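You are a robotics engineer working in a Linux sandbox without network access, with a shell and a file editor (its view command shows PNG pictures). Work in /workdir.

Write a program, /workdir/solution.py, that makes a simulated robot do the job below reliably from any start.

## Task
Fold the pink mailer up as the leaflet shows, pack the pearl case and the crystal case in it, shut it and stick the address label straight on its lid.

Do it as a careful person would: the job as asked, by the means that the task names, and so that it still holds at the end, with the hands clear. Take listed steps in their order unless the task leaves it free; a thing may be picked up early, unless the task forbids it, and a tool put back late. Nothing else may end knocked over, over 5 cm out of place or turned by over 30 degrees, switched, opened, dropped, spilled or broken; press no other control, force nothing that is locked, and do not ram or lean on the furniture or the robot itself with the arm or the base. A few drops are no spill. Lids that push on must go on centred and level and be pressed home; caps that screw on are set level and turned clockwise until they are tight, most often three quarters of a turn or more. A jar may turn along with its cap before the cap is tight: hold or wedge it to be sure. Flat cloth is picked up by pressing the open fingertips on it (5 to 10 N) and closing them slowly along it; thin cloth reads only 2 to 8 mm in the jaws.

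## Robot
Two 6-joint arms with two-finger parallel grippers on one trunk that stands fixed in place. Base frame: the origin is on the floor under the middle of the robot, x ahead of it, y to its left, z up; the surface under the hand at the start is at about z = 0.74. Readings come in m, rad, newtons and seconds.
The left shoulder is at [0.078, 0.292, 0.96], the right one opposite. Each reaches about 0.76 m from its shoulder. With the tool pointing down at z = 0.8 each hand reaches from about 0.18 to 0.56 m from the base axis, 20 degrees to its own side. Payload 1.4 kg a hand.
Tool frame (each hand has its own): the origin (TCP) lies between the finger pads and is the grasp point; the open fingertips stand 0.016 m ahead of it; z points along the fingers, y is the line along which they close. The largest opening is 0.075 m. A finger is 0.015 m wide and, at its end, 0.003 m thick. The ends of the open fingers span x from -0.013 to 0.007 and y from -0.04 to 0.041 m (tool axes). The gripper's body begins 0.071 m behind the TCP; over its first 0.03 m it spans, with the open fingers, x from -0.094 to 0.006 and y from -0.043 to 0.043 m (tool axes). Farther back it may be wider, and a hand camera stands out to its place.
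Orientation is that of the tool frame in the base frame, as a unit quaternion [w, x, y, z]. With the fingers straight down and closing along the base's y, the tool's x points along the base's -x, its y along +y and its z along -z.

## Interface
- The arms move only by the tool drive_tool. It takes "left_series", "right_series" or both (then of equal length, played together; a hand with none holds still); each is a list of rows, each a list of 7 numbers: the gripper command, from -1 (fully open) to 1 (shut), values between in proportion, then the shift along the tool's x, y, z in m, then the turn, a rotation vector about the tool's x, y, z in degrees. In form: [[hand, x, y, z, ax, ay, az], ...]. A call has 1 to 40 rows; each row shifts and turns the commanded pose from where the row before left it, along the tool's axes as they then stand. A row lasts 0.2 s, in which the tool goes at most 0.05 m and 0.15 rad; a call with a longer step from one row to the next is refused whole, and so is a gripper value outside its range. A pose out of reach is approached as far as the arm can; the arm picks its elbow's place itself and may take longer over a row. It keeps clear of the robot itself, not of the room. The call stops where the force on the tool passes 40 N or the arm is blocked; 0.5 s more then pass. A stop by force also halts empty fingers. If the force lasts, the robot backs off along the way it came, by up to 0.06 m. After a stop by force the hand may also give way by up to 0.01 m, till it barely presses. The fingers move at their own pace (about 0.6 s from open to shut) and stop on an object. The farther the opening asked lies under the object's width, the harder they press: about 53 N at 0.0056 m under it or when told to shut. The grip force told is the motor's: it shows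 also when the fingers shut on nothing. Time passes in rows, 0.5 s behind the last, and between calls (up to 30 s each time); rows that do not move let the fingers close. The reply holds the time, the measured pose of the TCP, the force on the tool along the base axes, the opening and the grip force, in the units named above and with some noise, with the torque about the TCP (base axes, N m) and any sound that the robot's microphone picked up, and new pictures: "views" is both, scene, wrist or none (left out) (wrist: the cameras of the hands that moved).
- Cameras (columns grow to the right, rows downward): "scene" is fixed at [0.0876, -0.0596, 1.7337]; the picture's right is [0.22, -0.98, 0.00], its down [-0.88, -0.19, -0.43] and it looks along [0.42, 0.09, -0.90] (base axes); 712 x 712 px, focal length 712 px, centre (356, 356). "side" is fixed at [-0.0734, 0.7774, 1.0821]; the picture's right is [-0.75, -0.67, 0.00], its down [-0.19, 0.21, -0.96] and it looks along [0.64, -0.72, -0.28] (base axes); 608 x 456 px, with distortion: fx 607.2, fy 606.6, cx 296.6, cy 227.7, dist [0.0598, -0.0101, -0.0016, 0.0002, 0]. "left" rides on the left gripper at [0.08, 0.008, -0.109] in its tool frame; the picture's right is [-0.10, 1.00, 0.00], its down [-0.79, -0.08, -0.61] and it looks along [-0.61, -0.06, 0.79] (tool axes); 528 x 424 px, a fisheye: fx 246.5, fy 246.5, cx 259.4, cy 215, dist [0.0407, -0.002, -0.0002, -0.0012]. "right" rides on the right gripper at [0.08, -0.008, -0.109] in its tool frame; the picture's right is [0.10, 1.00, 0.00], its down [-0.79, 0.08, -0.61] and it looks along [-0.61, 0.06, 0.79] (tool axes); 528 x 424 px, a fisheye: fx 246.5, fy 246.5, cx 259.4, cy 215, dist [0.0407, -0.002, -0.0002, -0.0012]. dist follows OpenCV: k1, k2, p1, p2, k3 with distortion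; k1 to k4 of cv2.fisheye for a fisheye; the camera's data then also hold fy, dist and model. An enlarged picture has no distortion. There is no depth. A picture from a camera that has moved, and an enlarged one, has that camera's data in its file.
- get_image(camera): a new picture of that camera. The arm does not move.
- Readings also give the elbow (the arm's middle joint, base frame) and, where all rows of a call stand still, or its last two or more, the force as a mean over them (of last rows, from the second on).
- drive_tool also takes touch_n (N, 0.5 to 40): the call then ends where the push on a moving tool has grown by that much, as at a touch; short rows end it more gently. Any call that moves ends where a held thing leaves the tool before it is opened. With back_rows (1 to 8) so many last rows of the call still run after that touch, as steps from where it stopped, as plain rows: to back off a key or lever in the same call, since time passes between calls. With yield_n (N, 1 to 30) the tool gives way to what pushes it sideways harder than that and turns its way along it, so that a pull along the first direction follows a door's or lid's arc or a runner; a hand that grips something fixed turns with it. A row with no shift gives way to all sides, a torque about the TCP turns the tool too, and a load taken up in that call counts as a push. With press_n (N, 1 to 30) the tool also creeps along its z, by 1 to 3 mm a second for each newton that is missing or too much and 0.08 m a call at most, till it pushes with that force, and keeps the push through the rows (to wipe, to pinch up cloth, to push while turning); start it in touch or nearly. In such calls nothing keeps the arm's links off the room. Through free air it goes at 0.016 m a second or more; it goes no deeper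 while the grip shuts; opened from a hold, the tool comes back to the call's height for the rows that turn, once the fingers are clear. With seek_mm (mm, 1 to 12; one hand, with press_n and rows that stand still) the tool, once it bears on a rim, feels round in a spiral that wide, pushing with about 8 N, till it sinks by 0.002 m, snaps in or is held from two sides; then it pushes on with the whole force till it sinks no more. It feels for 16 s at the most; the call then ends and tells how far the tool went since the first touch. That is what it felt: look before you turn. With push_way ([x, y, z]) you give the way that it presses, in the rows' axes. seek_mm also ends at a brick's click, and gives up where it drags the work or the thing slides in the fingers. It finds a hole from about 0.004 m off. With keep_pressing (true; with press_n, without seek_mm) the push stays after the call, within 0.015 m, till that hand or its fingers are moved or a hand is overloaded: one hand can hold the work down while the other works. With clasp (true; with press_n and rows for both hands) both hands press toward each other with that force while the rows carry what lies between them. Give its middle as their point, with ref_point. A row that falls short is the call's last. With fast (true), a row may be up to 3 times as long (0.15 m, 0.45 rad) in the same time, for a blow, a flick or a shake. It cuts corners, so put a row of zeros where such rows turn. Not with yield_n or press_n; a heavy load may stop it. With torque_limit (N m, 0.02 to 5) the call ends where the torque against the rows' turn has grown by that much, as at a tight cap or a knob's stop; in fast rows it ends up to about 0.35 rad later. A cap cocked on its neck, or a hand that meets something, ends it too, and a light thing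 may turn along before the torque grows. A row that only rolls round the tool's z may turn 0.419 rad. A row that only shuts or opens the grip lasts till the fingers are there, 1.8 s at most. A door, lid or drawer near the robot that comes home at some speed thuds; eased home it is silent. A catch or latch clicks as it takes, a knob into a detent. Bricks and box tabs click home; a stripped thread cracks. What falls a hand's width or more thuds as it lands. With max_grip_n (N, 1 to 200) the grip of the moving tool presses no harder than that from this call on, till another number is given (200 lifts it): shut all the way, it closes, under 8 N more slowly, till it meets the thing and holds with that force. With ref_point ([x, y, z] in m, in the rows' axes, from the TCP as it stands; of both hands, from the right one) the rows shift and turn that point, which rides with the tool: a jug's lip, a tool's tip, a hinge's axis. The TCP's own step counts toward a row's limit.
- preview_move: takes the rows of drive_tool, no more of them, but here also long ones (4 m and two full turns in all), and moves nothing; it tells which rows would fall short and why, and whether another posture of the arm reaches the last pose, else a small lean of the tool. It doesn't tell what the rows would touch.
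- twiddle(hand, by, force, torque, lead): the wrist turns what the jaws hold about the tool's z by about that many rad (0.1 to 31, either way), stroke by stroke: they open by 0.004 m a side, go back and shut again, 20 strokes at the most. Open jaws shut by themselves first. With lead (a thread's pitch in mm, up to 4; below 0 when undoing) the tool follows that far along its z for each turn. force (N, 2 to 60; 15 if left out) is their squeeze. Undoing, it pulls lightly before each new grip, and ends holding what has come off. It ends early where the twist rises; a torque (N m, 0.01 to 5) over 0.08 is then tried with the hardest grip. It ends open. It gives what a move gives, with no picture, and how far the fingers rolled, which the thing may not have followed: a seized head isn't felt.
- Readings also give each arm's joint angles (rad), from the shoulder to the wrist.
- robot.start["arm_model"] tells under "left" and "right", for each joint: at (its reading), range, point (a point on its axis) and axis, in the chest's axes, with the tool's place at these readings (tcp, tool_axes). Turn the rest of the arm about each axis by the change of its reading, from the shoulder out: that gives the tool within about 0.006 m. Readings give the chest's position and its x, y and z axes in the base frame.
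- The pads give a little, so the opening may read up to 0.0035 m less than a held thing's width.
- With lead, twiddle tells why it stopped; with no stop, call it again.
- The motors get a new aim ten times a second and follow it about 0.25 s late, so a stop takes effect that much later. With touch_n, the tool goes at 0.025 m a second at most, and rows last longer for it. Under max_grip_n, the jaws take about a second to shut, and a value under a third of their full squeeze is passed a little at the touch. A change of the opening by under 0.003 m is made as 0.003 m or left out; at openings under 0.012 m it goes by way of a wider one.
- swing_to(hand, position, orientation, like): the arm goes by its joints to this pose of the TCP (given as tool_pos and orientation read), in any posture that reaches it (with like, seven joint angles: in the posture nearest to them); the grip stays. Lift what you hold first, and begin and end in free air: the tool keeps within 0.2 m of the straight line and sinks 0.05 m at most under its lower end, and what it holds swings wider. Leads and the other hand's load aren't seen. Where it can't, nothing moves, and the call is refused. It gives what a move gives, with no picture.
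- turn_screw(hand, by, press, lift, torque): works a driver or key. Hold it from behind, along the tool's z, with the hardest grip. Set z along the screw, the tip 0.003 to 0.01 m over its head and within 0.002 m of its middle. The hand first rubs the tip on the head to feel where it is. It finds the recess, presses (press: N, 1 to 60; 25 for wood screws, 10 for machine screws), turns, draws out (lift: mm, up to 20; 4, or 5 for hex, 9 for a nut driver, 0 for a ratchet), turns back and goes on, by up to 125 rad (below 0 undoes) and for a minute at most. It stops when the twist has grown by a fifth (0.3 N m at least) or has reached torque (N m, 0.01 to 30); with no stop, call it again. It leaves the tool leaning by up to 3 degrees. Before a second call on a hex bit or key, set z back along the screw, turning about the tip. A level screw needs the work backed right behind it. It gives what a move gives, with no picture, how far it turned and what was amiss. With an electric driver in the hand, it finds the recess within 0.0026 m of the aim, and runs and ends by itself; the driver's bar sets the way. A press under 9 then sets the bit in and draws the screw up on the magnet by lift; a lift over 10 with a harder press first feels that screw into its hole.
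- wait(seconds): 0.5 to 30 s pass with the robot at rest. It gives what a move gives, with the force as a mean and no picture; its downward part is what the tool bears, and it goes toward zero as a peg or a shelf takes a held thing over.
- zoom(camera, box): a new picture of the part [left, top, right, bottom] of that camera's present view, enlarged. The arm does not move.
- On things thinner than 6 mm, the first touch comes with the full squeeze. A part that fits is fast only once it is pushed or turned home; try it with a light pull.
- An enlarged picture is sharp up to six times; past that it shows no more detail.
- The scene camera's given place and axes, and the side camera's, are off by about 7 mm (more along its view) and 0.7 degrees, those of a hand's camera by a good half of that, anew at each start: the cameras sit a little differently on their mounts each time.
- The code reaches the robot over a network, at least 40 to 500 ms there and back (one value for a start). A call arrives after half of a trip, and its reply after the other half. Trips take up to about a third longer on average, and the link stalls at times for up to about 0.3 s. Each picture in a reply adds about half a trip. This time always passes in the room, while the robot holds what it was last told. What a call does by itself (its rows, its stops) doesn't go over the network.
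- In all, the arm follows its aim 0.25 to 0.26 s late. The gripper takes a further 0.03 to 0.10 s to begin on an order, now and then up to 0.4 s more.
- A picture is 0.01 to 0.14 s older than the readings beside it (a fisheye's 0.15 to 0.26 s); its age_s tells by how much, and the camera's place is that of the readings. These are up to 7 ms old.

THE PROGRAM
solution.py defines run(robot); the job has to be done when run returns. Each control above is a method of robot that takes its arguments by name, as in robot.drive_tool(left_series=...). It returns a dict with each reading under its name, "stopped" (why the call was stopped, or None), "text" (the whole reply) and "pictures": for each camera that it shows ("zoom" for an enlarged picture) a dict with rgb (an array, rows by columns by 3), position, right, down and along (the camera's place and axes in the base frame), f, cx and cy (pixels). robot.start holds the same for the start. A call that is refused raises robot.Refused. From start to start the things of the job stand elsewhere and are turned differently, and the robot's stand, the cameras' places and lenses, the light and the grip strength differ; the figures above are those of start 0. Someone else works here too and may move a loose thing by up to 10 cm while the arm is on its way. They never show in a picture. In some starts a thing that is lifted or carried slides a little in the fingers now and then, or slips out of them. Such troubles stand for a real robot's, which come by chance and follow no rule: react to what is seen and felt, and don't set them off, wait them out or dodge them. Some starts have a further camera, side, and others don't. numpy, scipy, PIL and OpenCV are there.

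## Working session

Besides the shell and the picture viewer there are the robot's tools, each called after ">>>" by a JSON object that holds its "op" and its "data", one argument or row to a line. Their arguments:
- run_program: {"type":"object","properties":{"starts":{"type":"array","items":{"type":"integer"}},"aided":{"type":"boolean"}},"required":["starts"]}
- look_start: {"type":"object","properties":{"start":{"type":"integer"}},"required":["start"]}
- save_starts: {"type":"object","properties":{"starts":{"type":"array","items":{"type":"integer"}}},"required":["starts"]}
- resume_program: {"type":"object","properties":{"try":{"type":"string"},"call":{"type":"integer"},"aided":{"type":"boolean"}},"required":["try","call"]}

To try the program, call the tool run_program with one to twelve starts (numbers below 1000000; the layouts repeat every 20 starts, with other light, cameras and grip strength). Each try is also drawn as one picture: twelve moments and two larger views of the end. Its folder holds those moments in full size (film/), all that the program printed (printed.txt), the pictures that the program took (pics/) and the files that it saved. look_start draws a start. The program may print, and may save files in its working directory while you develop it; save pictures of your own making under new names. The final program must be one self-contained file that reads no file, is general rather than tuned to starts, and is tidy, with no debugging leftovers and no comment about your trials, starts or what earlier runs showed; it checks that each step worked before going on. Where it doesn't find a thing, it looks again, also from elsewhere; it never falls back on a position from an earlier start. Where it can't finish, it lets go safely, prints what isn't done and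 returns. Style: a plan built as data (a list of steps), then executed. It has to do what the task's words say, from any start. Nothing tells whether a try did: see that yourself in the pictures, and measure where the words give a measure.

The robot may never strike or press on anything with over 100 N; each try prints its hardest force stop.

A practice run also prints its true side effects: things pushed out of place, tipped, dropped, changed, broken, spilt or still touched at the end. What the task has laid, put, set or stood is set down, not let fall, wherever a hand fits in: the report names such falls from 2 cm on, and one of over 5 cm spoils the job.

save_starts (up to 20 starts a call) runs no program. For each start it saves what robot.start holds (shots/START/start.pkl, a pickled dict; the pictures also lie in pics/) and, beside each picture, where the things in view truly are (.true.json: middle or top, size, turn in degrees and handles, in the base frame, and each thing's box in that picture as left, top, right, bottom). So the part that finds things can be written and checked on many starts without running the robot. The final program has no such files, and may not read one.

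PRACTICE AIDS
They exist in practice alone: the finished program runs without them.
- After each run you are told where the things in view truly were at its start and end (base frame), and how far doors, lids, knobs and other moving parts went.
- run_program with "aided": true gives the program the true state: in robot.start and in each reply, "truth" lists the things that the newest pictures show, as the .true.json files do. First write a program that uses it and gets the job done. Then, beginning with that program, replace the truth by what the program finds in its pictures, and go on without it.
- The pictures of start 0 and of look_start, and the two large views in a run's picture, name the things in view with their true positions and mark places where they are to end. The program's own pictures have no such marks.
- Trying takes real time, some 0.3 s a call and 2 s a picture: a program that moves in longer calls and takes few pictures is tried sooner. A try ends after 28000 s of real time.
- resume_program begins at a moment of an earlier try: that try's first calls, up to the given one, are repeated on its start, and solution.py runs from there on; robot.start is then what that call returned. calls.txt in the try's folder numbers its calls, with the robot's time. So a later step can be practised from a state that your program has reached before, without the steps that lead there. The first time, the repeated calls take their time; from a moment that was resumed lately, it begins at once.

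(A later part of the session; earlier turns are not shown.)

```bash
cd /workdir/runs; tail -70 133_start127/calls.txt | cut -c1-30 | paste - - - - -; sed -n '281,330p' /workdir/dev/f_see.py; sed -n '255,337p' /workdir/dev/m_moves.py
```

```text
561 1103.4 s drive_tool	562 1111.0 s wait	563 1113.8 s drive_tool	564 1115.7 s drive_tool	565 1118.9 s drive_tool
566 1124.3 s drive_tool	567 1124.4 s get_image	568 1124.5 s get_image	569 1124.7 s zoom	570 1124.8 s zoom
571 1125.8 s get_image	572 1126.0 s get_image	573 1126.1 s zoom	574 1126.3 s zoom	575 1132.4 s drive_tool
576 1132.5 s get_image	577 1135.1 s drive_tool	578 1135.2 s get_image	579 1137.7 s drive_tool	580 1138.9 s drive_tool
581 1144.0 s drive_tool	582 1151.5 s wait	583 1154.4 s drive_tool	584 1156.3 s drive_tool	585 1159.6 s drive_tool
586 1164.9 s drive_tool	587 1165.0 s get_image	588 1165.1 s get_image	589 1165.4 s zoom	590 1165.5 s zoom
591 1166.3 s get_image	592 1166.5 s get_image	593 1166.6 s zoom	594 1166.8 s zoom	595 1172.8 s drive_tool
596 1172.9 s get_image	597 1175.5 s drive_tool	598 1175.6 s get_image	599 1178.1 s drive_tool	600 1179.3 s drive_tool
601 1184.4 s drive_tool	602 1192.0 s wait	603 1194.8 s drive_tool	604 1196.6 s drive_tool	605 1200.0 s drive_tool
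606 1205.3 s drive_tool	607 1205.4 s get_image	608 1205.5 s get_image	609 1205.7 s zoom	610 1205.9 s zoom
611 1206.7 s get_image	612 1206.9 s get_image	613 1207.0 s zoom	614 1207.2 s zoom	615 1213.3 s drive_tool
616 1213.4 s get_image	617 1216.0 s drive_tool	618 1216.1 s get_image	619 1218.6 s drive_tool	620 1219.8 s drive_tool
621 1224.9 s drive_tool	622 1232.5 s wait	623 1235.3 s drive_tool	624 1237.2 s drive_tool	625 1240.5 s drive_tool
626 1245.8 s drive_tool	627 1245.9 s get_image	628 1246.0 s get_image	629 1246.2 s zoom	630 1246.3 s zoom
    def start_from(pose):
        trial = np.r_[pose, state[3:]]
        trial[:3] += vote(views, card_edges(views, trial, ~doubtful), card_motions(trial), NUDGES)
        return settle(trial, (0.003, 0.002), ~doubtful)

    state = max([start_from(pose), start_from(place_card(views, state, doubtful))],
                key=lambda trial: (support(views, card_edges(views, trial, ~doubtful)) - 0.3).sum())
    for k in range(len(CREASES)):
        shares = support(views, card_edges(views, state, np.arange(len(PANELS)) == k + 1))
        if changed[k] or len(shares) > 15 and shares.mean() < 0.5:
            state[3 + k] = search_crease(views, state, k, changed[k])
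    state = settle(state, (0.003, 0.002, 0.0012, 0.0012))
    shares = support(views, card_edges(views, state))
    return state[:3], dict(zip(CREASES, state[3:])), shares.sum() / (len(shares) + 40)


# ---------------------------------------------------------------- the cases and the label in pictures

CASES = {'pearl case': (0.070, 0.042, 0.016), 'crystal case': (0.056, 0.046, 0.016)}
HUES = {'pearl case': 'blue', 'crystal case': 'green'}
LABEL = (0.06, 0.08)
FEEDER = (0.12, 0.118, 0.075)
FEEDER_BEHIND = 0.0428      # from the label's middle to the feeder's, along the label's y
LABEL_RIM = border(np.array([(-500, -500), (500, -500), (500, 500), (-500, 500)]) * LABEL, 3.0)


def block_edges(views, pose, size, foot=0.0):
    """For each view, the outline of an upright block against what is behind it."""
    (origin, axes), half, edges = placed(pose), np.array(size) / 2, []
    middle = origin + (foot + half[2]) * UP
    for view in views:
        eye, rows = (view.position - middle) @ axes, []
        for (along, a, b), i, j in product(permutations(range(3)), (-1, 1), (-1, 1)):
            if i * eye[a] > half[a] and j * eye[b] <= half[b]:
                ways = axes.T[[along, a, b]]
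                rows += [(middle + [t, i * half[a], j * half[b]] @ ways, ways[0], -j * ways[2], 0)
                         for t in np.arange(0.004 - half[along], half[along] - 0.003, 0.003)]
        edges.append(Edges(*map(np.array, zip(*rows))))
    return edges


def label_edges(views, pose, height):
    points, along, inward = LABEL_RIM
    axes = placed(pose)[1]
    return [Edges(in_room(pose, points / 1000 + height * UP), along @ axes.T, inward @ axes.T, np.zeros(len(points), int))] * len(views)


def feeder_pose(label):
    return label + FEEDER_BEHIND * heading(label[2] + 90)

        yield roll((196, 8, 45, 0), (192, 22, 45, 0), (185, 38, 45, 0), (168, 62, 45, 20), (154, 75, 45, 40), (138, 86, 45, 58),
                   (104, 98, 45, 72), (70, 97, 45, 66))
        yield roll((58, 79, 45, 57))
    else:       # a wall that has sprung back is stood up by the outer finger alone
        yield approach(hand, rolling(140, 125, 50, 72))
        yield roll((118, 78, 50, 72), (50, 78, 50, 72))
    yield creased({f'{hand} outer': 51, f'{hand} top': 36, f'{hand} inner': 72})
    yield roll((58, 62, 45, 55))        # closing in on the inner wall's crease spares the top's, which must not give way first
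    yield roll((62, 48, 38, 43))
    yield roll((64, 38, 28, 34))
    yield roll((70, 30, 14, 24))
    for farther in (0, 2, -1.5):
        yield roll((78, 24, 4, 18), (81, 14, 0, 16))
        yield roll((86, 14, 0, 6), rest=4, max_grip_n=20)
        yield hold()
        slid += if_small(1000 * job.fingertip(hand)[0] - side * (88 - farther) - slid, 11)
        yield roll((82, 16, 0, 14))
        yield press(*climb[:3])
        yield press(*climb[3:])
        # the far fingertip bears on the wall's top, the near one swings the tabs out over their slots
        yield press((84, 28, 30, 50, 87.5, 37, 59.5, 1), (84, 28, 30, 50, 87.5, 37, 59.5, 4))
        yield press((80, 27, 14, 54, 88.5, 39, 59, 4), (78, 27, 3, 58, 89, 39, 59, 4), rest=2)
        yield press((80, 27, -4, 58, 89, 39, 59, 4), (84, 27, -7, 58, 89, 39, 59, 4), rest=2)
        for force in (10, 15, 18):
            yield press((84, 27, -7, 58, 89, 39, 58, force), rest=2)
            if not latched(job):
                yield from steadying(False)
            if latched(job):
                yield press((84, 27, -7, 58, 89, 39, 59, 2), (77, 27, -4, 58, 88, 39, 58))
                return (yield leave(hand, pressing(74, 27, 0, 58, 85, 36, 100), step=0.005))
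        yield press((84, 27, -7, 58, 89, 39, 59, 4), (80, 27, 14, 54, 88.5, 39, 59, 4))
        yield from steadying(True)
        yield press((79, 28, 30, 50, 99, 35, 58.5), *climb[-2::-1])
        yield bearing(hand)
    yield leave(hand, rolling(70, 50, 10, 44), rolling(70, 105, 10, 44), step=0.01)
    yield expect(latched(job), f'the {hand} wall has not clicked home')


def latched(job):
    """Whether two tabs have been heard to click home in this step."""
    return job.rig.clicks >= 2


def lock_left(job):
    """Stand the back wall up and keep it there till the left side wall has caught its ear."""
    def steadying(firmly):      # held firmly, the back wall leans in, which keeps the tabs from going home
        yield go('right', ear_grip(91 if firmly else 85, lean, 0, 6 if firmly else 2, out=27), rest=2)

    if job.kept == 'right':
        lean = np.degrees(np.arccos(-job.busy['right'].axes[2, 2]))
    else:
        first = np.clip(job.angles['back'], 25, 83)
        lean = 83 - first
        yield from steady_front(job)
        yield from turn_back(first, 91)
        yield go('right', ear_grip(91, lean, 0, 6))
        yield keep('right')
        yield from release_front('left')
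    yield go('right', ear_grip(91, lean, 0, 6, out=14), ear_grip(91, lean, 0, 6, out=27), rest=1)
    yield look(back=91, right_back_ear=63)
    if not latched(job):
        yield from roll_side(job, 'left', steadying)
    yield go('right', *[ear_grip(91, lean, 0, 3, out=a) for a in (18, 9, 0, -8)], rest=1)
    last = ear_grip(91, lean, 16, out=-8, rows=3)
    yield leave('right', last, Aim(last.tip - 0.02 * last.axes[:, 2] + 0.065 * UP))


def lock_right(job):
    def pin(height, force=0, rows=1):
        return aim((-74.7, 0, 58.1 + height), turn(Y, -62) @ pointing(-90), 40, force=-force * UP, rows=rows)

    def ears(x, height):
        return aim((x, 0, height), pointing(90, 38, -90), 44)

    yield approach('left', pin(35))
    yield go('left', pin(4), pin(-2, rows=2), pin(0, 10), rest=1)
    yield bearing('left')
    if job.angles['right outer'] < 20:      # an ear that stands out would stop the wall
        yield approach('right', ears(116, 70))
        yield go('right', ears(116, 22), ears(100, 22), ears(86, 22), rest=2)
        yield leave('right', ears(108, 22), ears(116, 70))
    yield from roll_side(job, 'right')
    yield leave('left', pin(0), pin(80))
```

```bash
cd /workdir/dev; ./pv 133_start125 396 397 416 417 422 425 434 444 445 446 447 451; cp /workdir/view/m.png /workdir/view/m1.png; ./pv 133_start127 607 608 609 610 616 618 627 628 629 630 576 578
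```

```text
(no output)
```

View /workdir/view/m1.png

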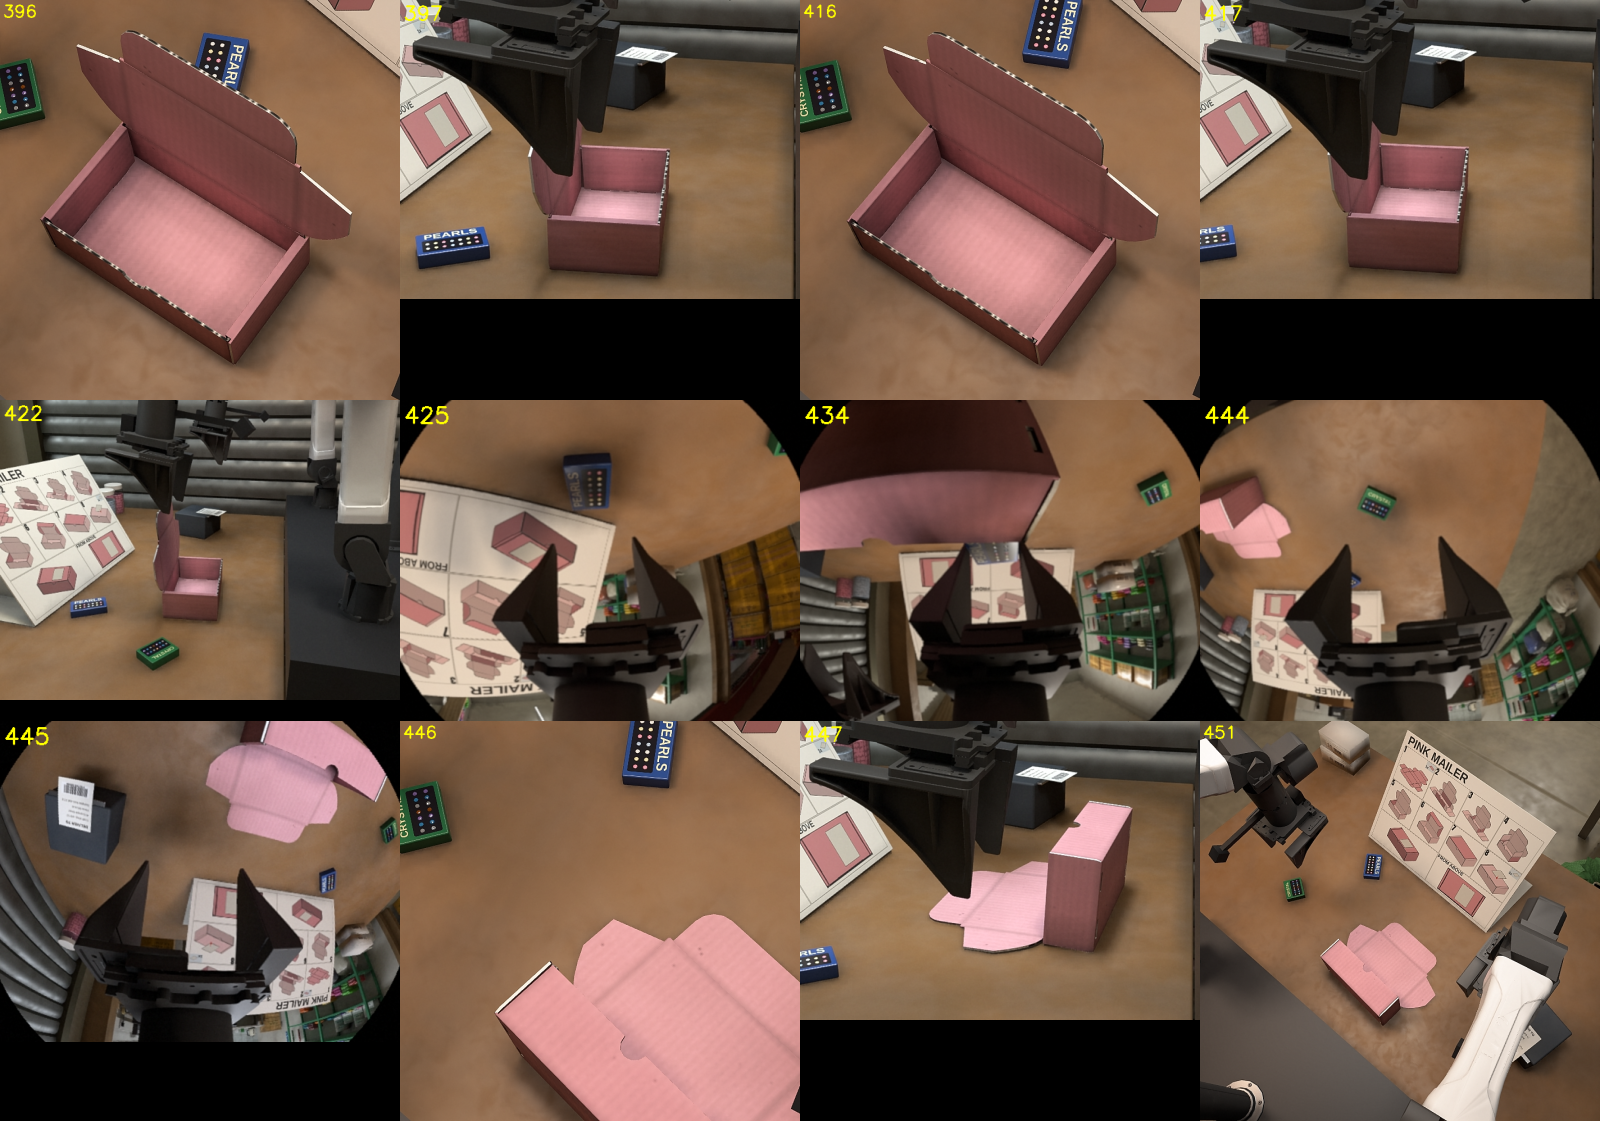

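View /workdir/view/m.png

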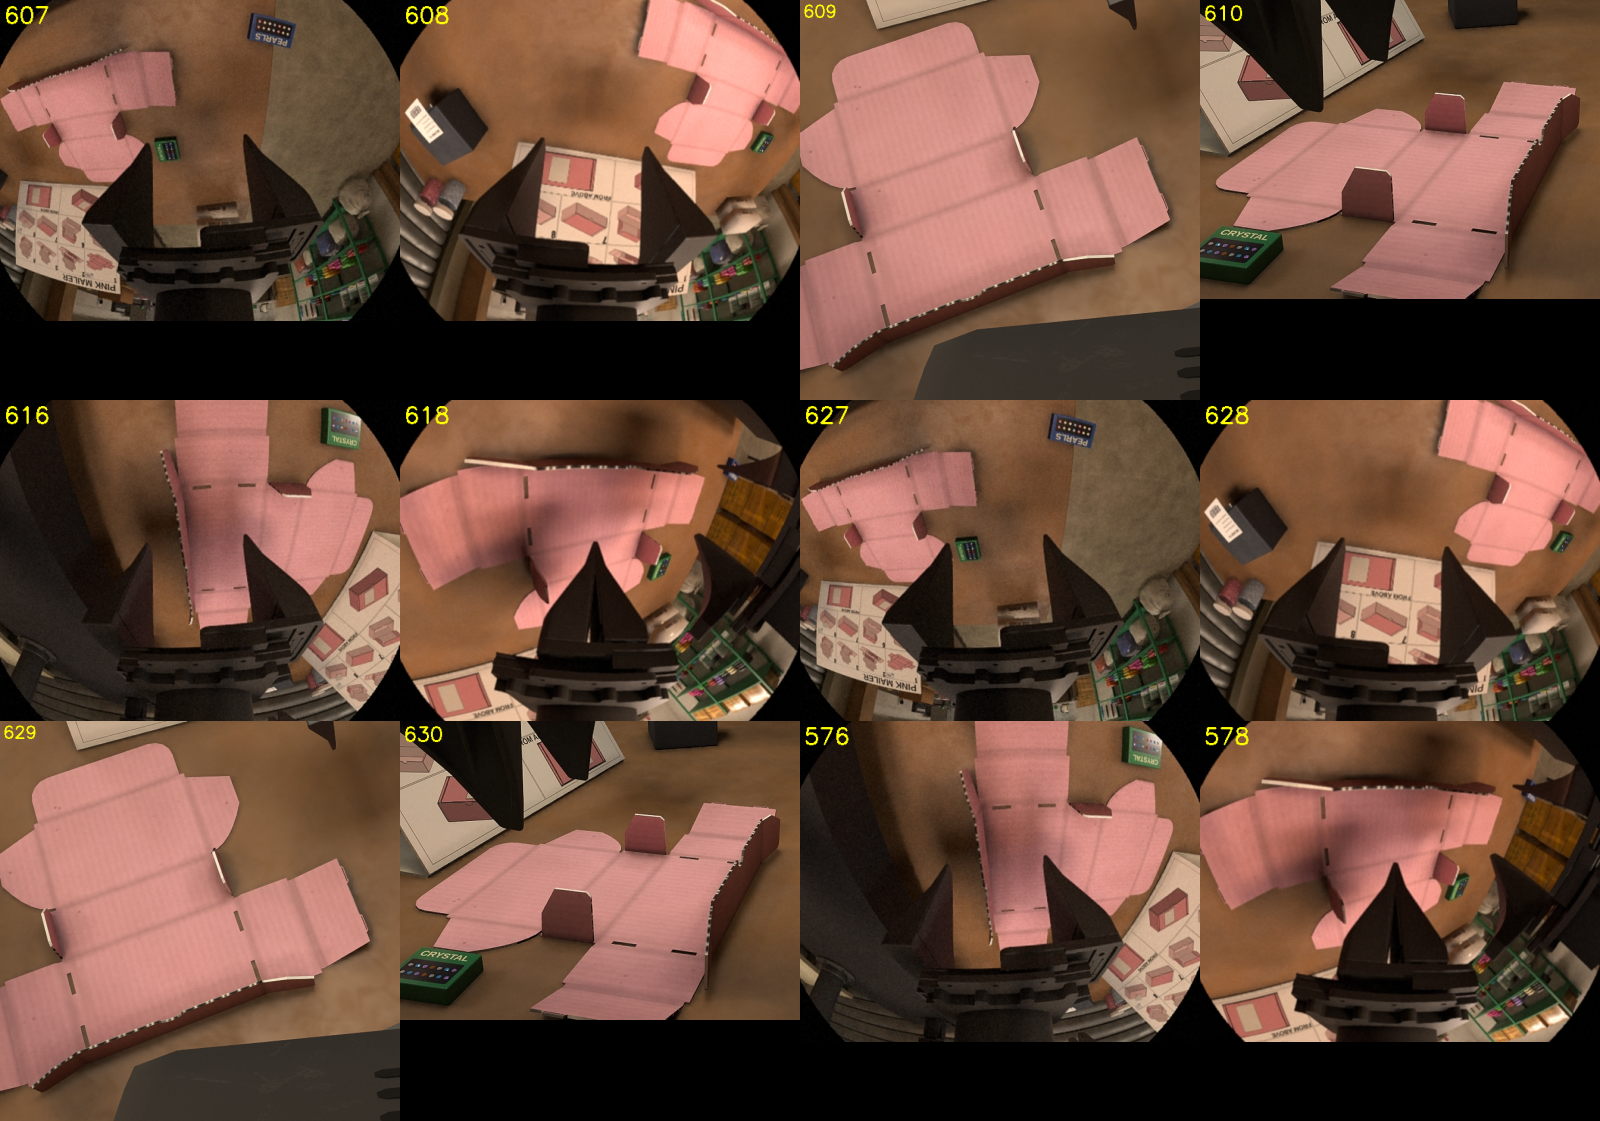

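```bash
cd /workdir/dev; cat looks.py | head -40; cat t47.py | head -40; ls /workdir/runs/133_start125 | head -20; grep -n "def search_crease" -B2 -A22 f_see.py; grep -n "def take\b\|def take(" -A32 n_cases.py; grep -n "def hull" -B16 -A16 g_room.py
```

```text
def load(run):
    d=glob.glob(f'/workdir/runs/{run}*')[0]; f=open(d+'/looks.pkl','rb'); out=[]
    while True:
        try: r=pickle.load(f)
        except EOFError: return out
        r['dir']=d; out.append(r)
def views_of(r):
    vs=[]
    for m in r['views']:
        v=make(View,m); v.doubt=0.002 if v.model=='fisheye' else 0.0005; v.rgb=cv2.imread(picfile(r['dir'],m['call']))[...,::-1].copy(); vs.append(v)
    return vs
def tile(ims,cols,size=None,name='m'):
    if size: ims=[cv2.resize(i,None,fx=size/i.shape[1],fy=size/i.shape[1],interpolation=cv2.INTER_AREA) for i in ims]
    W=max(i.shape[1] for i in ims); rows=[]
    for k in range(0,len(ims),cols):
        r=ims[k:k+cols]; R=np.zeros((max(i.shape[0] for i in r),W*cols,3),np.uint8)
        for j,i in enumerate(r): R[:i.shape[0],j*W:j*W+i.shape[1]]=i
        rows.append(R)
    cv2.imwrite(f'/workdir/view/{name}.png',np.vstack(rows)[...,::-1])
_PF={}
def picfile(d,call):
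    if d not in _PF:
        calls=[int(l.split()[0]) for l in open(d+'/calls.txt') if l.split()[-1] in('get_image','zoom')]
        fs=sorted((f for f in glob.glob(d+'/pics/*.png') if not os.path.basename(f).startswith('000')),key=lambda f:int(os.path.basename(f).split('_')[0]))
        _PF[d]=dict(zip(calls[::-1],fs[::-1]))
    return _PF[d][call]
def draw(vs,edges,kind=OF_CARD):
    ims=[]
    for v,e in zip(vs,edges):
        im=v.rgb.copy()
        if len(e.part):
            p=v.project(e.points); m,_=steps_across(v,e,np.linspace(-1,1,3)*0.0008*v.scale(e.points),kind)
            for q,g in zip(p,m.max(1)): cv2.circle(im,tuple(((q-0.5)*4).astype(int).tolist()),4,(0,255,0) if g>1.2 else (0,0,255),-1,cv2.LINE_AA,2)
        ims.append(im)
    return ims
exec(open('off.py').read())
job=ck('131_start119',20); job.angles=job.angles|{'lid':38,'tuck':72}
for lid in (25,38,50):
    job.angles['lid']=lid; card=cKDTree(in_room(np.zeros(3),card_points(job.angles)))
    hi=cKDTree(card.data[card.data[:,2]>TABLE+0.06]); side=cKDTree(card.data[(np.abs(card.data[:,0])>0.084)&(card.data[:,2]<TABLE+0.06)&(card.data[:,1]>-0.05)])
    for duck in (False,True):
        out=[]
        for h in (55,35,15,0):
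            a=moved(front_grip('left',32,h,ducking=duck),np.zeros(3)); b=hull(a.tip,a.axes,a.gap)
            out.append([int(1000*(t.query(b)[0]-BALLS).min()) for t in (hi,side)]+[int(1000*((b[:,2]-BALLS).min()-TABLE))])
        print(lid,duck,out)
job.angles['lid']=38
for pose in ([0.37,-0.03,-70],[0.36,0,-110],[0.39,-0.03,-70]):
    P=np.array([pose],float); print(pose,[job.slack(rehearse(take_front(h,True)),P).round(3) for h in HANDS],job.rating(rehearse(shut(job)),P))
print(job.poses['mailer'],job.rating(rehearse(shut(job)),job.poses['mailer'][None]))
calls.txt
film
film.png
pics
printed.txt
solution.py
247-
248-
249:def search_crease(views, state, k, changed):
250-    """The angle of one crease that the edges of its panels bear out best; one that was left alone has to be seen elsewhere to change."""
251-    def merit(angle):
252-        trial = np.r_[state[:3 + k], angle, state[4 + k:]]
253-        borne = (support(views, card_edges(views, trial, CARRIED[:, k]), slack=0.0015) - 0.55).sum()
254-        return borne - min(abs(angle - state[3 + k]), 10) / 10 * (2 if changed else 12)
255-
256-    best = max([state[3 + k], *(np.arange(-30, 100, 2.5) if CREASES[k] in ('back', 'lid') else range(0, 151, 5))], key=merit)
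257-    return best if changed or merit(best) > -6 else state[3 + k]
258-
259-
260-def snapped(angles, locked):
261-    """The angles with those of the locked side walls, and of what they hold, made exact."""
262-    for side in locked:
263-        angles = angles | {f'{side} {name}': 89.7 for name in ('outer', 'top', 'inner', 'front ear', 'back ear')}
264-        angles.update(back=90.0, lid=min(angles['lid'] + angles['back'] - 90, 91.0))
265-    return angles
266-
267-
268-def find_card(views, pose, angles, bent=(), doubt=0.01):
269-    """The mailer's pose and creases near those expected, and the share of its edges that the views bear out."""
270-    state = np.r_[pose, [angles[name] for name in CREASES]]
271-    changed = np.isin(CREASES, list(bent))
22:def take(name, grip, floor=0):
23-    yield approach(grip.hand, on_case(grip, floor + 70, 22), name)
24-    yield go(grip.hand, on_case(grip, floor + 18, 22), rest=1, settle=True)
25-    yield go(grip.hand, on_case(grip, floor, 22), rest=2)
26-    yield go(grip.hand, on_case(grip, floor), rest=3, max_grip_n=45)
27-    yield held(grip.hand, name, grip.width)
28-    yield go(grip.hand, on_case(grip, floor + 20), on_case(grip, CARRY), step=0.02)
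29-
30-
31-def put(name, grip, floor=0):
32-    yield approach(grip.hand, on_case(grip, CARRY), 'mailer' if floor else None)
33-    yield go(grip.hand, on_case(grip, floor + 10), step=0.015, rest=1, settle=True)
34-    yield held(grip.hand, name, grip.width)
35-    yield go(grip.hand, on_case(grip, floor, rows=2), on_case(grip, floor, force=2), rest=2)
36-    yield leave(grip.hand, on_case(grip, floor), on_case(grip, floor, 9, rows=4), on_case(grip, floor + 20, 9), on_case(grip, 95, 9), step=0.02)
37-
38-
39-# ---------------------------------------------------------------- the label
40-
41-Pinch = namedtuple('Pinch', 'hand side tilt roll')      # the side of the gripper's body, and how the hand leans
42-PINCHES = [Pinch(hand, side, *how) for how in ((35, 0), (35, 20), (28, 0), (28, 20), (20, 0), (13, 0), (9, 0), (9, -15))
43-           for side in (1, -1) for hand in HANDS]
44-STRIP = 26.7    # the length of the label's end that bends up, mm
45-PEELING = [(0, 0), (2, 8), (6, 16), (14, 25), (20, 45), (20, 80)]     # the fingers' way once they have it: along, up
46-LID_TOP = 54.5
47-LABEL_AT = (20, 2.5)    # where the leaflet shows the label's middle on the lid, mm
48-
49-
50-def pinching(pinch, tilt):
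51-    """The hand's axes with the label running out of the fingers along y and downward."""
52-    return pointing(pinch.side * 90, tilt, 180) @ turn(Y, pinch.roll)
53-
54-
2-
3-# ---------------------------------------------------------------- the room that the hands have
4-
5-Block = namedtuple('Block', 'pose size foot', defaults=(0.0,))
6-BEAM = [Block((0.085, 0, 0), (0.17, 0.86, 0.085), 0.06), Block((0.0, 0, 0), (0.18, 0.3, 0.6))] + [
7-    Block((0.078, y, 0), (0.09, 0.1, 0.15), 0.14) for y in (-0.292, 0.292)]
8-HULL = np.array(  # balls that fill the hand: x, y, z from the fingertips' middle, radius (mm), and which finger they ride on
9-    [(85, 0, -134, 20, 0), (40, 0, -138, 9, 0), (-43, 0, -125, 30, 0), (-43, 0, -190, 34, 0)]
10-    + [(x, side * 35, z, 15, 0) for side in (-1, 1) for x, z in ((-3, -98), (-44, -98), (-84, -93))]
11-    + [(x, side * y, z, r, side) for side in (-1, 1) for x, y, z, r in (
12-        (1, 1, -4, 5), (1, 3, -24, 7), (-20, 3, -24, 6), (-2, 7, -48, 11), (-44, 7, -52, 10), (-4, 8, -76, 14), (-82, 8, -78, 15))], float)
13-BALLS = HULL[:, 3] / 1000
14-FINGERTIPS = HULL[:, 2] > -10
15-LEAN_BACK = 0.45    # how far things on the table lean away from the robot per m of height; the leaflet does so by more
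16-
17-
18:def hull(tips, axes, gaps):
19-    """The middles of the hand's balls."""
20-    local = HULL[:, :3] / 1000 + np.asarray(gaps)[..., None, None] / 2 * HULL[:, 4:] * Y
21-    return tips[..., None, :] + local @ np.swapaxes(axes, -1, -2)
22-
23-
24-def apart(arms, poses):
25-    """How far the two hands and wrists are from each other at these poses: {hand: (tips, axes, gaps)}."""
26-    balls = []
27-    for hand, (tips, axes, gaps) in poses.items():
28-        (_, _, joint, wrist, _), _ = arms[hand].chain(arms[hand].posture(tips, axes))
29-        motor = unit(np.cross(wrist - joint, np.cross(UP, wrist - arms[hand].foot)))
30-        balls.append(np.concatenate([hull(tips, axes, gaps), np.stack([joint, wrist, wrist + 0.07 * motor], -2)], -2))
31-    radii = np.r_[BALLS, 0.038, 0.036, 0.036]
32-    gaps = np.linalg.norm(balls[0][..., None, :] - balls[1][..., None, :, :], axis=-1) - radii[:, None] - radii
33-    return np.nan_to_num(gaps, nan=1.0).min((-1, -2))
34-
```

```bash
cd /workdir/dev; cat dry | head -80; grep -n "RANGE\|LIMITS" *.py | grep -v "^t[0-9]" | head
```

```text
#!/usr/bin/env python3
"""dry [-v] layouts..: run solution.py against a mock robot that tracks perfectly (log in /tmp/dryN/log.txt)"""
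import re,sys,os,pickle,copy,json,glob,numpy as np,zlib,base64,time
from scipy.spatial.transform import Rotation as Ro
class M:
    class Refused(Exception): pass
    def __init__(s):
        s.start=dict(S); s.r={k:v for k,v in S.items() if k!='pictures'}; s.width=None
        if G['RESUME']: s.r.update(pickle.loads(zlib.decompress(base64.b64decode(G['RESUME'])))[0]['rig']['reading'])
        else: s.start['truth']=[t for f in glob.glob(f'/workdir/shots/{L}/pics/*.true.json') for t in json.load(open(f))['things']]
    def rep(s,**k): return dict(s.r,text='',stopped=None,**k)
    def drive_tool(s,**k):
        for h in('left','right'):
            if h+'_series' not in k: continue
            w,x,y,z=s.r[h+'_orientation']; R=Ro.from_quat([x,y,z,w]).as_matrix(); p=np.array(s.r[h+'_tool_pos'])
            assert len(k[h+'_series'])<=40
            for row in k[h+'_series']:
                assert np.linalg.norm(row[1:4])<=0.05 and np.linalg.norm(row[4:])<=8.59,row
                p=p+R@row[1:4]; R=R@Ro.from_rotvec(row[4:],degrees=True).as_matrix()
            x,y,z,w=Ro.from_matrix(R).as_quat(); s.r[h+'_orientation']=[w,x,y,z]; s.r[h+'_tool_pos']=list(p); s.r[h+'_finger_gap']=(1-row[0])*0.0375
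        return s.rep(pictures={})
    def get_image(s,camera): return s.rep(pictures={camera:S['pictures'][camera]})
    def zoom(s,camera,box): return s.rep(pictures={'zoom':S['pictures'][camera]})
    def swing_to(s,hand,position,orientation,like=None): s.r[hand+'_orientation']=orientation; s.r[hand+'_tool_pos']=position; return s.rep()
    def wait(s,seconds): return s.rep()
    def preview_move(s,**k): return s.rep()
def survey(job):
    g=type('g',(),G); job.poses['mailer']=g.tpose('mailer'); l=g.tpose('address label'); job.poses['label']=l
    for n in g.CASES: job.poses[n]=g.tpose(n)
    job.room=g.Room(list(job.rig.lenses.values()),job.poses['mailer'],g.Block(l+0.0428*g.heading(l[2]+90),(0.12,0.118,0.075)))
    job.rig.travel({h:job.rig.direct(h,job.lookout(h)) for h in g.HANDS})
def look(s,bent=None): s.angles=s.angles|(bent or {}); return s.close_views()
src=open('/workdir/solution.py').read()
for L in [int(a) for a in sys.argv[1:] if a!='-v'] or [15]:
    os.makedirs(f'/tmp/dry{L}',exist_ok=True); os.chdir(f'/tmp/dry{L}'); os.system('rm -f ./*')
    G={'__name__':'sol','DRY':True}; exec(compile(src,'solution.py','exec'),G); S=pickle.load(open(f'/workdir/shots/{L}/start.pkl','rb'))
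    G['PLAN'][:2]=[('m',lambda j:0),('s',survey)]; G['Job'].holds=G['Job'].expect=lambda *a,**k:1; G['Job'].look=look; G['Job'].hold=lambda s,seconds:setattr(s.rig,'clicks',s.rig.clicks+2*(G['STEP'][0] in(13,14))); G['Job'].locate=lambda s,*a,**k:list(s.look_round()); G['Job'].glance=G['borne_out']=lambda *a,**k:0; G['label_on_lid']=lambda j:np.array([20,2.5]); t0=time.time()
    G['run'](M()); t=open('log.txt').read(); out=[]
    for l in t.split('\n'):
        w=l.split()
        if '=== step' in l: st=w[3]
        elif '  room ' in l: p=np.array(l.split('->')[1].split('rating')[0].strip(' []').split(),float); out.append(f'{st}:{p[0]*100:.0f},{p[1]*100:.0f},{p[2]:.0f}r{w[-1]}')
        elif '  drag ' in l and 'case' in l: out.append('F'+w[2][0])
        elif 'TROUBLE' in l: out.append(f'T{st}('+l.split('TROUBLE')[1][:50]+')')
        elif '  pinch' in l: out.append('P'+re.sub('[^-0-9,]|^.*?=','',l).replace(',,',',')+l.split("'")[1][0])
        elif 'note way' in l: out.append(f'W{st}{w[3]}{w[4]}')
        elif '  stow ' in l: out.append('S'+w[2][0])
    print(L,' '.join(out),f'{time.time()-t0:.0f}s',t[t.index('Traceback'):][:300].strip() if 'Traceback' in t else 'ok')
```

```bash
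cd /workdir/dev; cat off.py | head -30; grep -n "def log_look" -A22 *.py | head -40; grep -n "def fold_front_ear" -A26 m_moves.py; grep -n "def sweep" -A32 m_moves.py; grep -n "^CARRY" *.py; ls /workdir/runs/1[12]*/looks.pkl | wc -l
```

```text
import glob,pickle,os,json
os.chdir('/workdir/dev')
exec(''.join(open(f).read() for f in sorted(glob.glob('[a-s]_*.py'))+['y_dev.py']))
def log(*a): print(*a)
def shot(L):
    S=pickle.load(open(f'/workdir/shots/{L}/start.pkl','rb')); S['truth']=[t for f in glob.glob(f'/workdir/shots/{L}/pics/*.true.json') for t in json.load(open(f))['things']]
    class R: start=S; Refused=Exception
    _P[0]=Proxy(R); job=Job(_P[0]); job.poses['mailer']=tpose('mailer'); l=job.poses['label']=tpose('address label')
    for n in CASES: job.poses[n]=tpose(n)
    job.room=Room(list(job.rig.lenses.values()),job.poses['mailer'],Block(l+0.0428*heading(l[2]+90),(0.12,0.118,0.075)))
    return job
def ck(run,i):
    d=pickle.load(open(glob.glob(f'/workdir/runs/{run}*')[0]+f'/ck_{i:02d}.pkl','rb')); return restore(d[0],None)
x_flip.py:42:def log_look(*a): pass
x_flip.py-43-def log_glance(*a): pass
--
y_dev.py:52:def log_look(s,views,bent,pose,A,q):
y_dev.py-53-    T=record('look',s,views,bent=bent); d=pose-s.poses['mailer']
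y_dev.py-54-    log('  look',f'{pose[0]*1000:.0f},{pose[1]*1000:.0f},{pose[2]:.0f} d{d[0]*1000:.0f},{d[1]*1000:.0f},{d[2]:.0f} e{terr("mailer",pose)} q{q:.2f}',' '.join(f"{short(n)}={A[n]:.0f}"+(f"/{T[n]:.0f}" if abs(A[n]-T.get(n,A[n]))>2.5 else '') for n in A if n in bent or abs(A[n]-T.get(n,A[n]))>4 or abs(A[n]-s.angles[n])>6))
y_dev.py-55-def log_glance(s,h,name,view,shift,q):
y_dev.py-56-    record('glance',s,[view],name=name,at=s.poses[name],tip=s.rig.aim[h].tip)
y_dev.py-57-    log('  g'+h[0].upper(),','.join(f'{x:.1f}' for x in placed(s.poses[name])[1].T@shift*1000),f'q{q:.2f}')
y_dev.py-58-def log_locate(s,views,name,pose,q):
y_dev.py-59-    record('locate',s,views,name=name); log('  at',name[:5],f'n{len(views)} e{terr(name,pose,360 if name=="label" else 180)} q{q:.2f}')
y_dev.py-60-def log_case(s,views,name,fit):
y_dev.py-61-    record('case',s,views,name=name,at=fit[0]); o,a=placed(s.poses['mailer']); p=a.T@(placed(fit[0])[0]-o)*1000
y_dev.py-62-    log('  in',name[:5],f'{p[0]:.0f},{p[1]:.0f},{wrap(fit[0][2]-s.poses["mailer"][2],180):.1f} e{terr(name,fit[0],180)} q{fit[1]:.2f}')
y_dev.py-63-def log_way(h,room,best):
y_dev.py-64-    if room.min()<min(0.002,room[0]-0.002,room[-1]-0.002): log('  note way',h[0],f'{room.min()*1000:.0f} at {room.argmin()}/{len(room)} ends {room[0]*1000:.0f} {room[-1]*1000:.0f} b{best}')
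y_dev.py-65-def dump(job,i):
y_dev.py-66-    r=job.rig.robot; job.rig.robot=None
y_dev.py-67-    d=job.__dict__|{'pinch':job.pinch and tuple(job.pinch),'busy':{h:tuple(a) for h,a in job.busy.items()},'room':job.room and {k:(tuple(v) if k=='feeder' else (v*1000).clip(-120,120).round().astype(np.int8)) for k,v in job.room.__dict__.items()},'rig':job.rig.__dict__|{'barred':0,'arms':{h:a.__dict__ for h,a in job.rig.arms.items()},'aim':{h:tuple(a) for h,a in job.rig.aim.items()},'lenses':{k:{a:b for a,b in v.__dict__.items() if a!='colours'}|{'rgb':None} for k,v in job.rig.lenses.items()}}}
y_dev.py-68-    pickle.dump((d,i,r.n,r.T),open(f'ck_{i:02d}.pkl','wb')); job.rig.robot=r
y_dev.py-69-def make(cls,d): o=cls.__new__(cls); o.__dict__.update(d); return o
y_dev.py-70-def restore(d,robot):
y_dev.py-71-    job=make(Job,{'tries':0,'seat':None,'seen':d['angles'],'locked':{h for h in HANDS if d['angles'][h+' top']==89.7}}|d);  job.kept=d.get('kept','left' if d['busy'] else None); job.pinch=job.pinch and Pinch(*job.pinch); job.rig=make(Rig,d['rig']|{'barred':{h:[] for h in HANDS}}); job.rig.arms={h:make(Arm,{'shoulder':a['foot']}|a) for h,a in d['rig']['arms'].items()}; job.rig.robot=robot
y_dev.py-72-    job.rig.aim={h:Aim(*a) for h,a in job.rig.aim.items()}; job.busy={h:Aim(*a) for h,a in job.busy.items()}; job.rig.lenses={k:make(View,v) for k,v in job.rig.lenses.items()}
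y_dev.py-73-    job.room=d['room'] and make(Room,{k:(Block(*v) if k=='feeder' else v/1000.) for k,v in d['room'].items()}); return job
y_dev.py-74-STEP=[0]
196:def fold_front_ear(job, hand):
197-    def at(*how, **more):
198-        return round_corner(hand, np.array([SIDE[hand] * 89.4, -54, 23]), Y, *how, **more)
199-
200-    yield from take_front(OTHER[hand])
201-    yield approach(hand, at(0, 18, rise=55))
202-    yield go(hand, at(0, 18), rest=1)
203-    yield go(hand, *[at(a, 0, np.interp(a, [0, 110, 135], [0.4, 1, 0])) for a in range(0, 136, 9)], rest=1)
204-    yield go(hand, at(150, rows=2), at(163, rows=2)._replace(gap=0.012), rest=2)
205-    yield hold()
206-    yield go(hand, *[at(a, 1, rows=2) for a in (150, 130, 110, 95)], at(92, 6), at(92, 6, rise=50), rest=1)
207-    yield from release_front(OTHER[hand])
208-    yield leave(hand)
209-
210-
211-def ear_grip(wall, lean, gap, force=0, height=0, out=0, rows=1):
212-    """An aim on the right back ear, by which the right hand turns the back wall; `out` swings the ear outward."""
213-    point = on_panel('right back ear', (110.4, 78, PIVOT), {'back': wall, 'right back ear': 90 - out})
214-    return aim(point + height * UP, turn(UP, out) @ pointing(0, lean, 180), gap, force=-force * UP, rows=rows)
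215-
216-
217-def turn_back(first, last):
218-    yield approach('right', ear_grip(first, -8, 26, height=50))
219-    yield go('right', ear_grip(first, -8, 26), rest=1, settle=True)
220-    yield go('right', ear_grip(first, -8, 0), rest=3, max_grip_n=200)
221-    yield go('right', *[ear_grip(a, a - first - 8, 0, 3) for a in np.linspace(first, last, 13)], rest=2)
222-
130:def sweep(job, hand, name, along, body, lean, gap, last, pin_at, pin_axes, force):
131-    """Get under a lifted flap and lay it over while the other hand pins the base: with the shut fingers, or with one finger's pad."""
132-    hinge, out, length = crease(name, along)
133-    axes, steep, thick = turn(np.cross(out, UP), -lean) @ pointing(body), (90 if gap else 101) - lean, 0.8 if gap else 2.5
134-    first, rest, helper = np.clip(job.angles[name], 6, 90), rest_angle(last), OTHER[hand]
135-
136-    def way(angle):
137-        return out * np.cos(np.radians(angle)) + UP * np.sin(np.radians(angle))
138-
139-    def at(angle, off=0, force=0, height=0, rows=1):
140-        edge, face = hinge - PIVOT * UP + length * way(angle), max(angle, steep)
141-        depth = np.interp(angle, [35, 70], [min(length * way(first)[2] - gap / 25, 12), 12])
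142-        return aim(edge - depth * way(face) - (thick + off) * way(face + 90) + height * UP, axes, gap, out, force * way(face + 90), rows)
143-
144-    def pin(height, force=0, rows=1):
145-        return aim((*pin_at, height), pin_axes, force=-force * UP, rows=rows)
146-
147-    yield approach(hand, at(first, 6, 0, 50))
148-    yield approach(helper, pin(85))
149-    yield go(helper, pin(6), pin(1.6, rows=2), pin(1.6, 14), rest=1)
150-    yield go(hand, at(first, 6), rest=1)
151-    yield go(hand, at(first, 0, force, rows=3), *[at(a, 0, force) for a in (*np.arange(first + 5, last, 5), last)], rest=2)
152-    yield hold()
153-    yield go(hand, *[at(a, 2) for a in np.linspace(last, rest - 5, 7)], at(rest - 5, 8), at(rest - 5, 10, 0, 55), rest=1)
154-    yield leave(helper, pin(1.6), pin(90))
155-    yield leave(hand)
156-
157-
158-def front_grip(hand, gap, height=0, force=0, rows=1, ducking=False):
159-    """An aim on the raised front wall, near this hand's end of it. A ducking hand comes from the side, under the lid."""
160-    side = SIDE[hand]
161-    along, height, gap, tilt = (52 + 1.5 * height, 0.5 * height + 3, min(gap, 18), 48) if ducking else (42, height, gap, 32)
162-    point = on_panel('front', (side * along, -76.6 - height, PIVOT), {'front': 90})
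n_cases.py:7:CARRY = 85      # height at which a case passes over the tray's walls, mm
76
```

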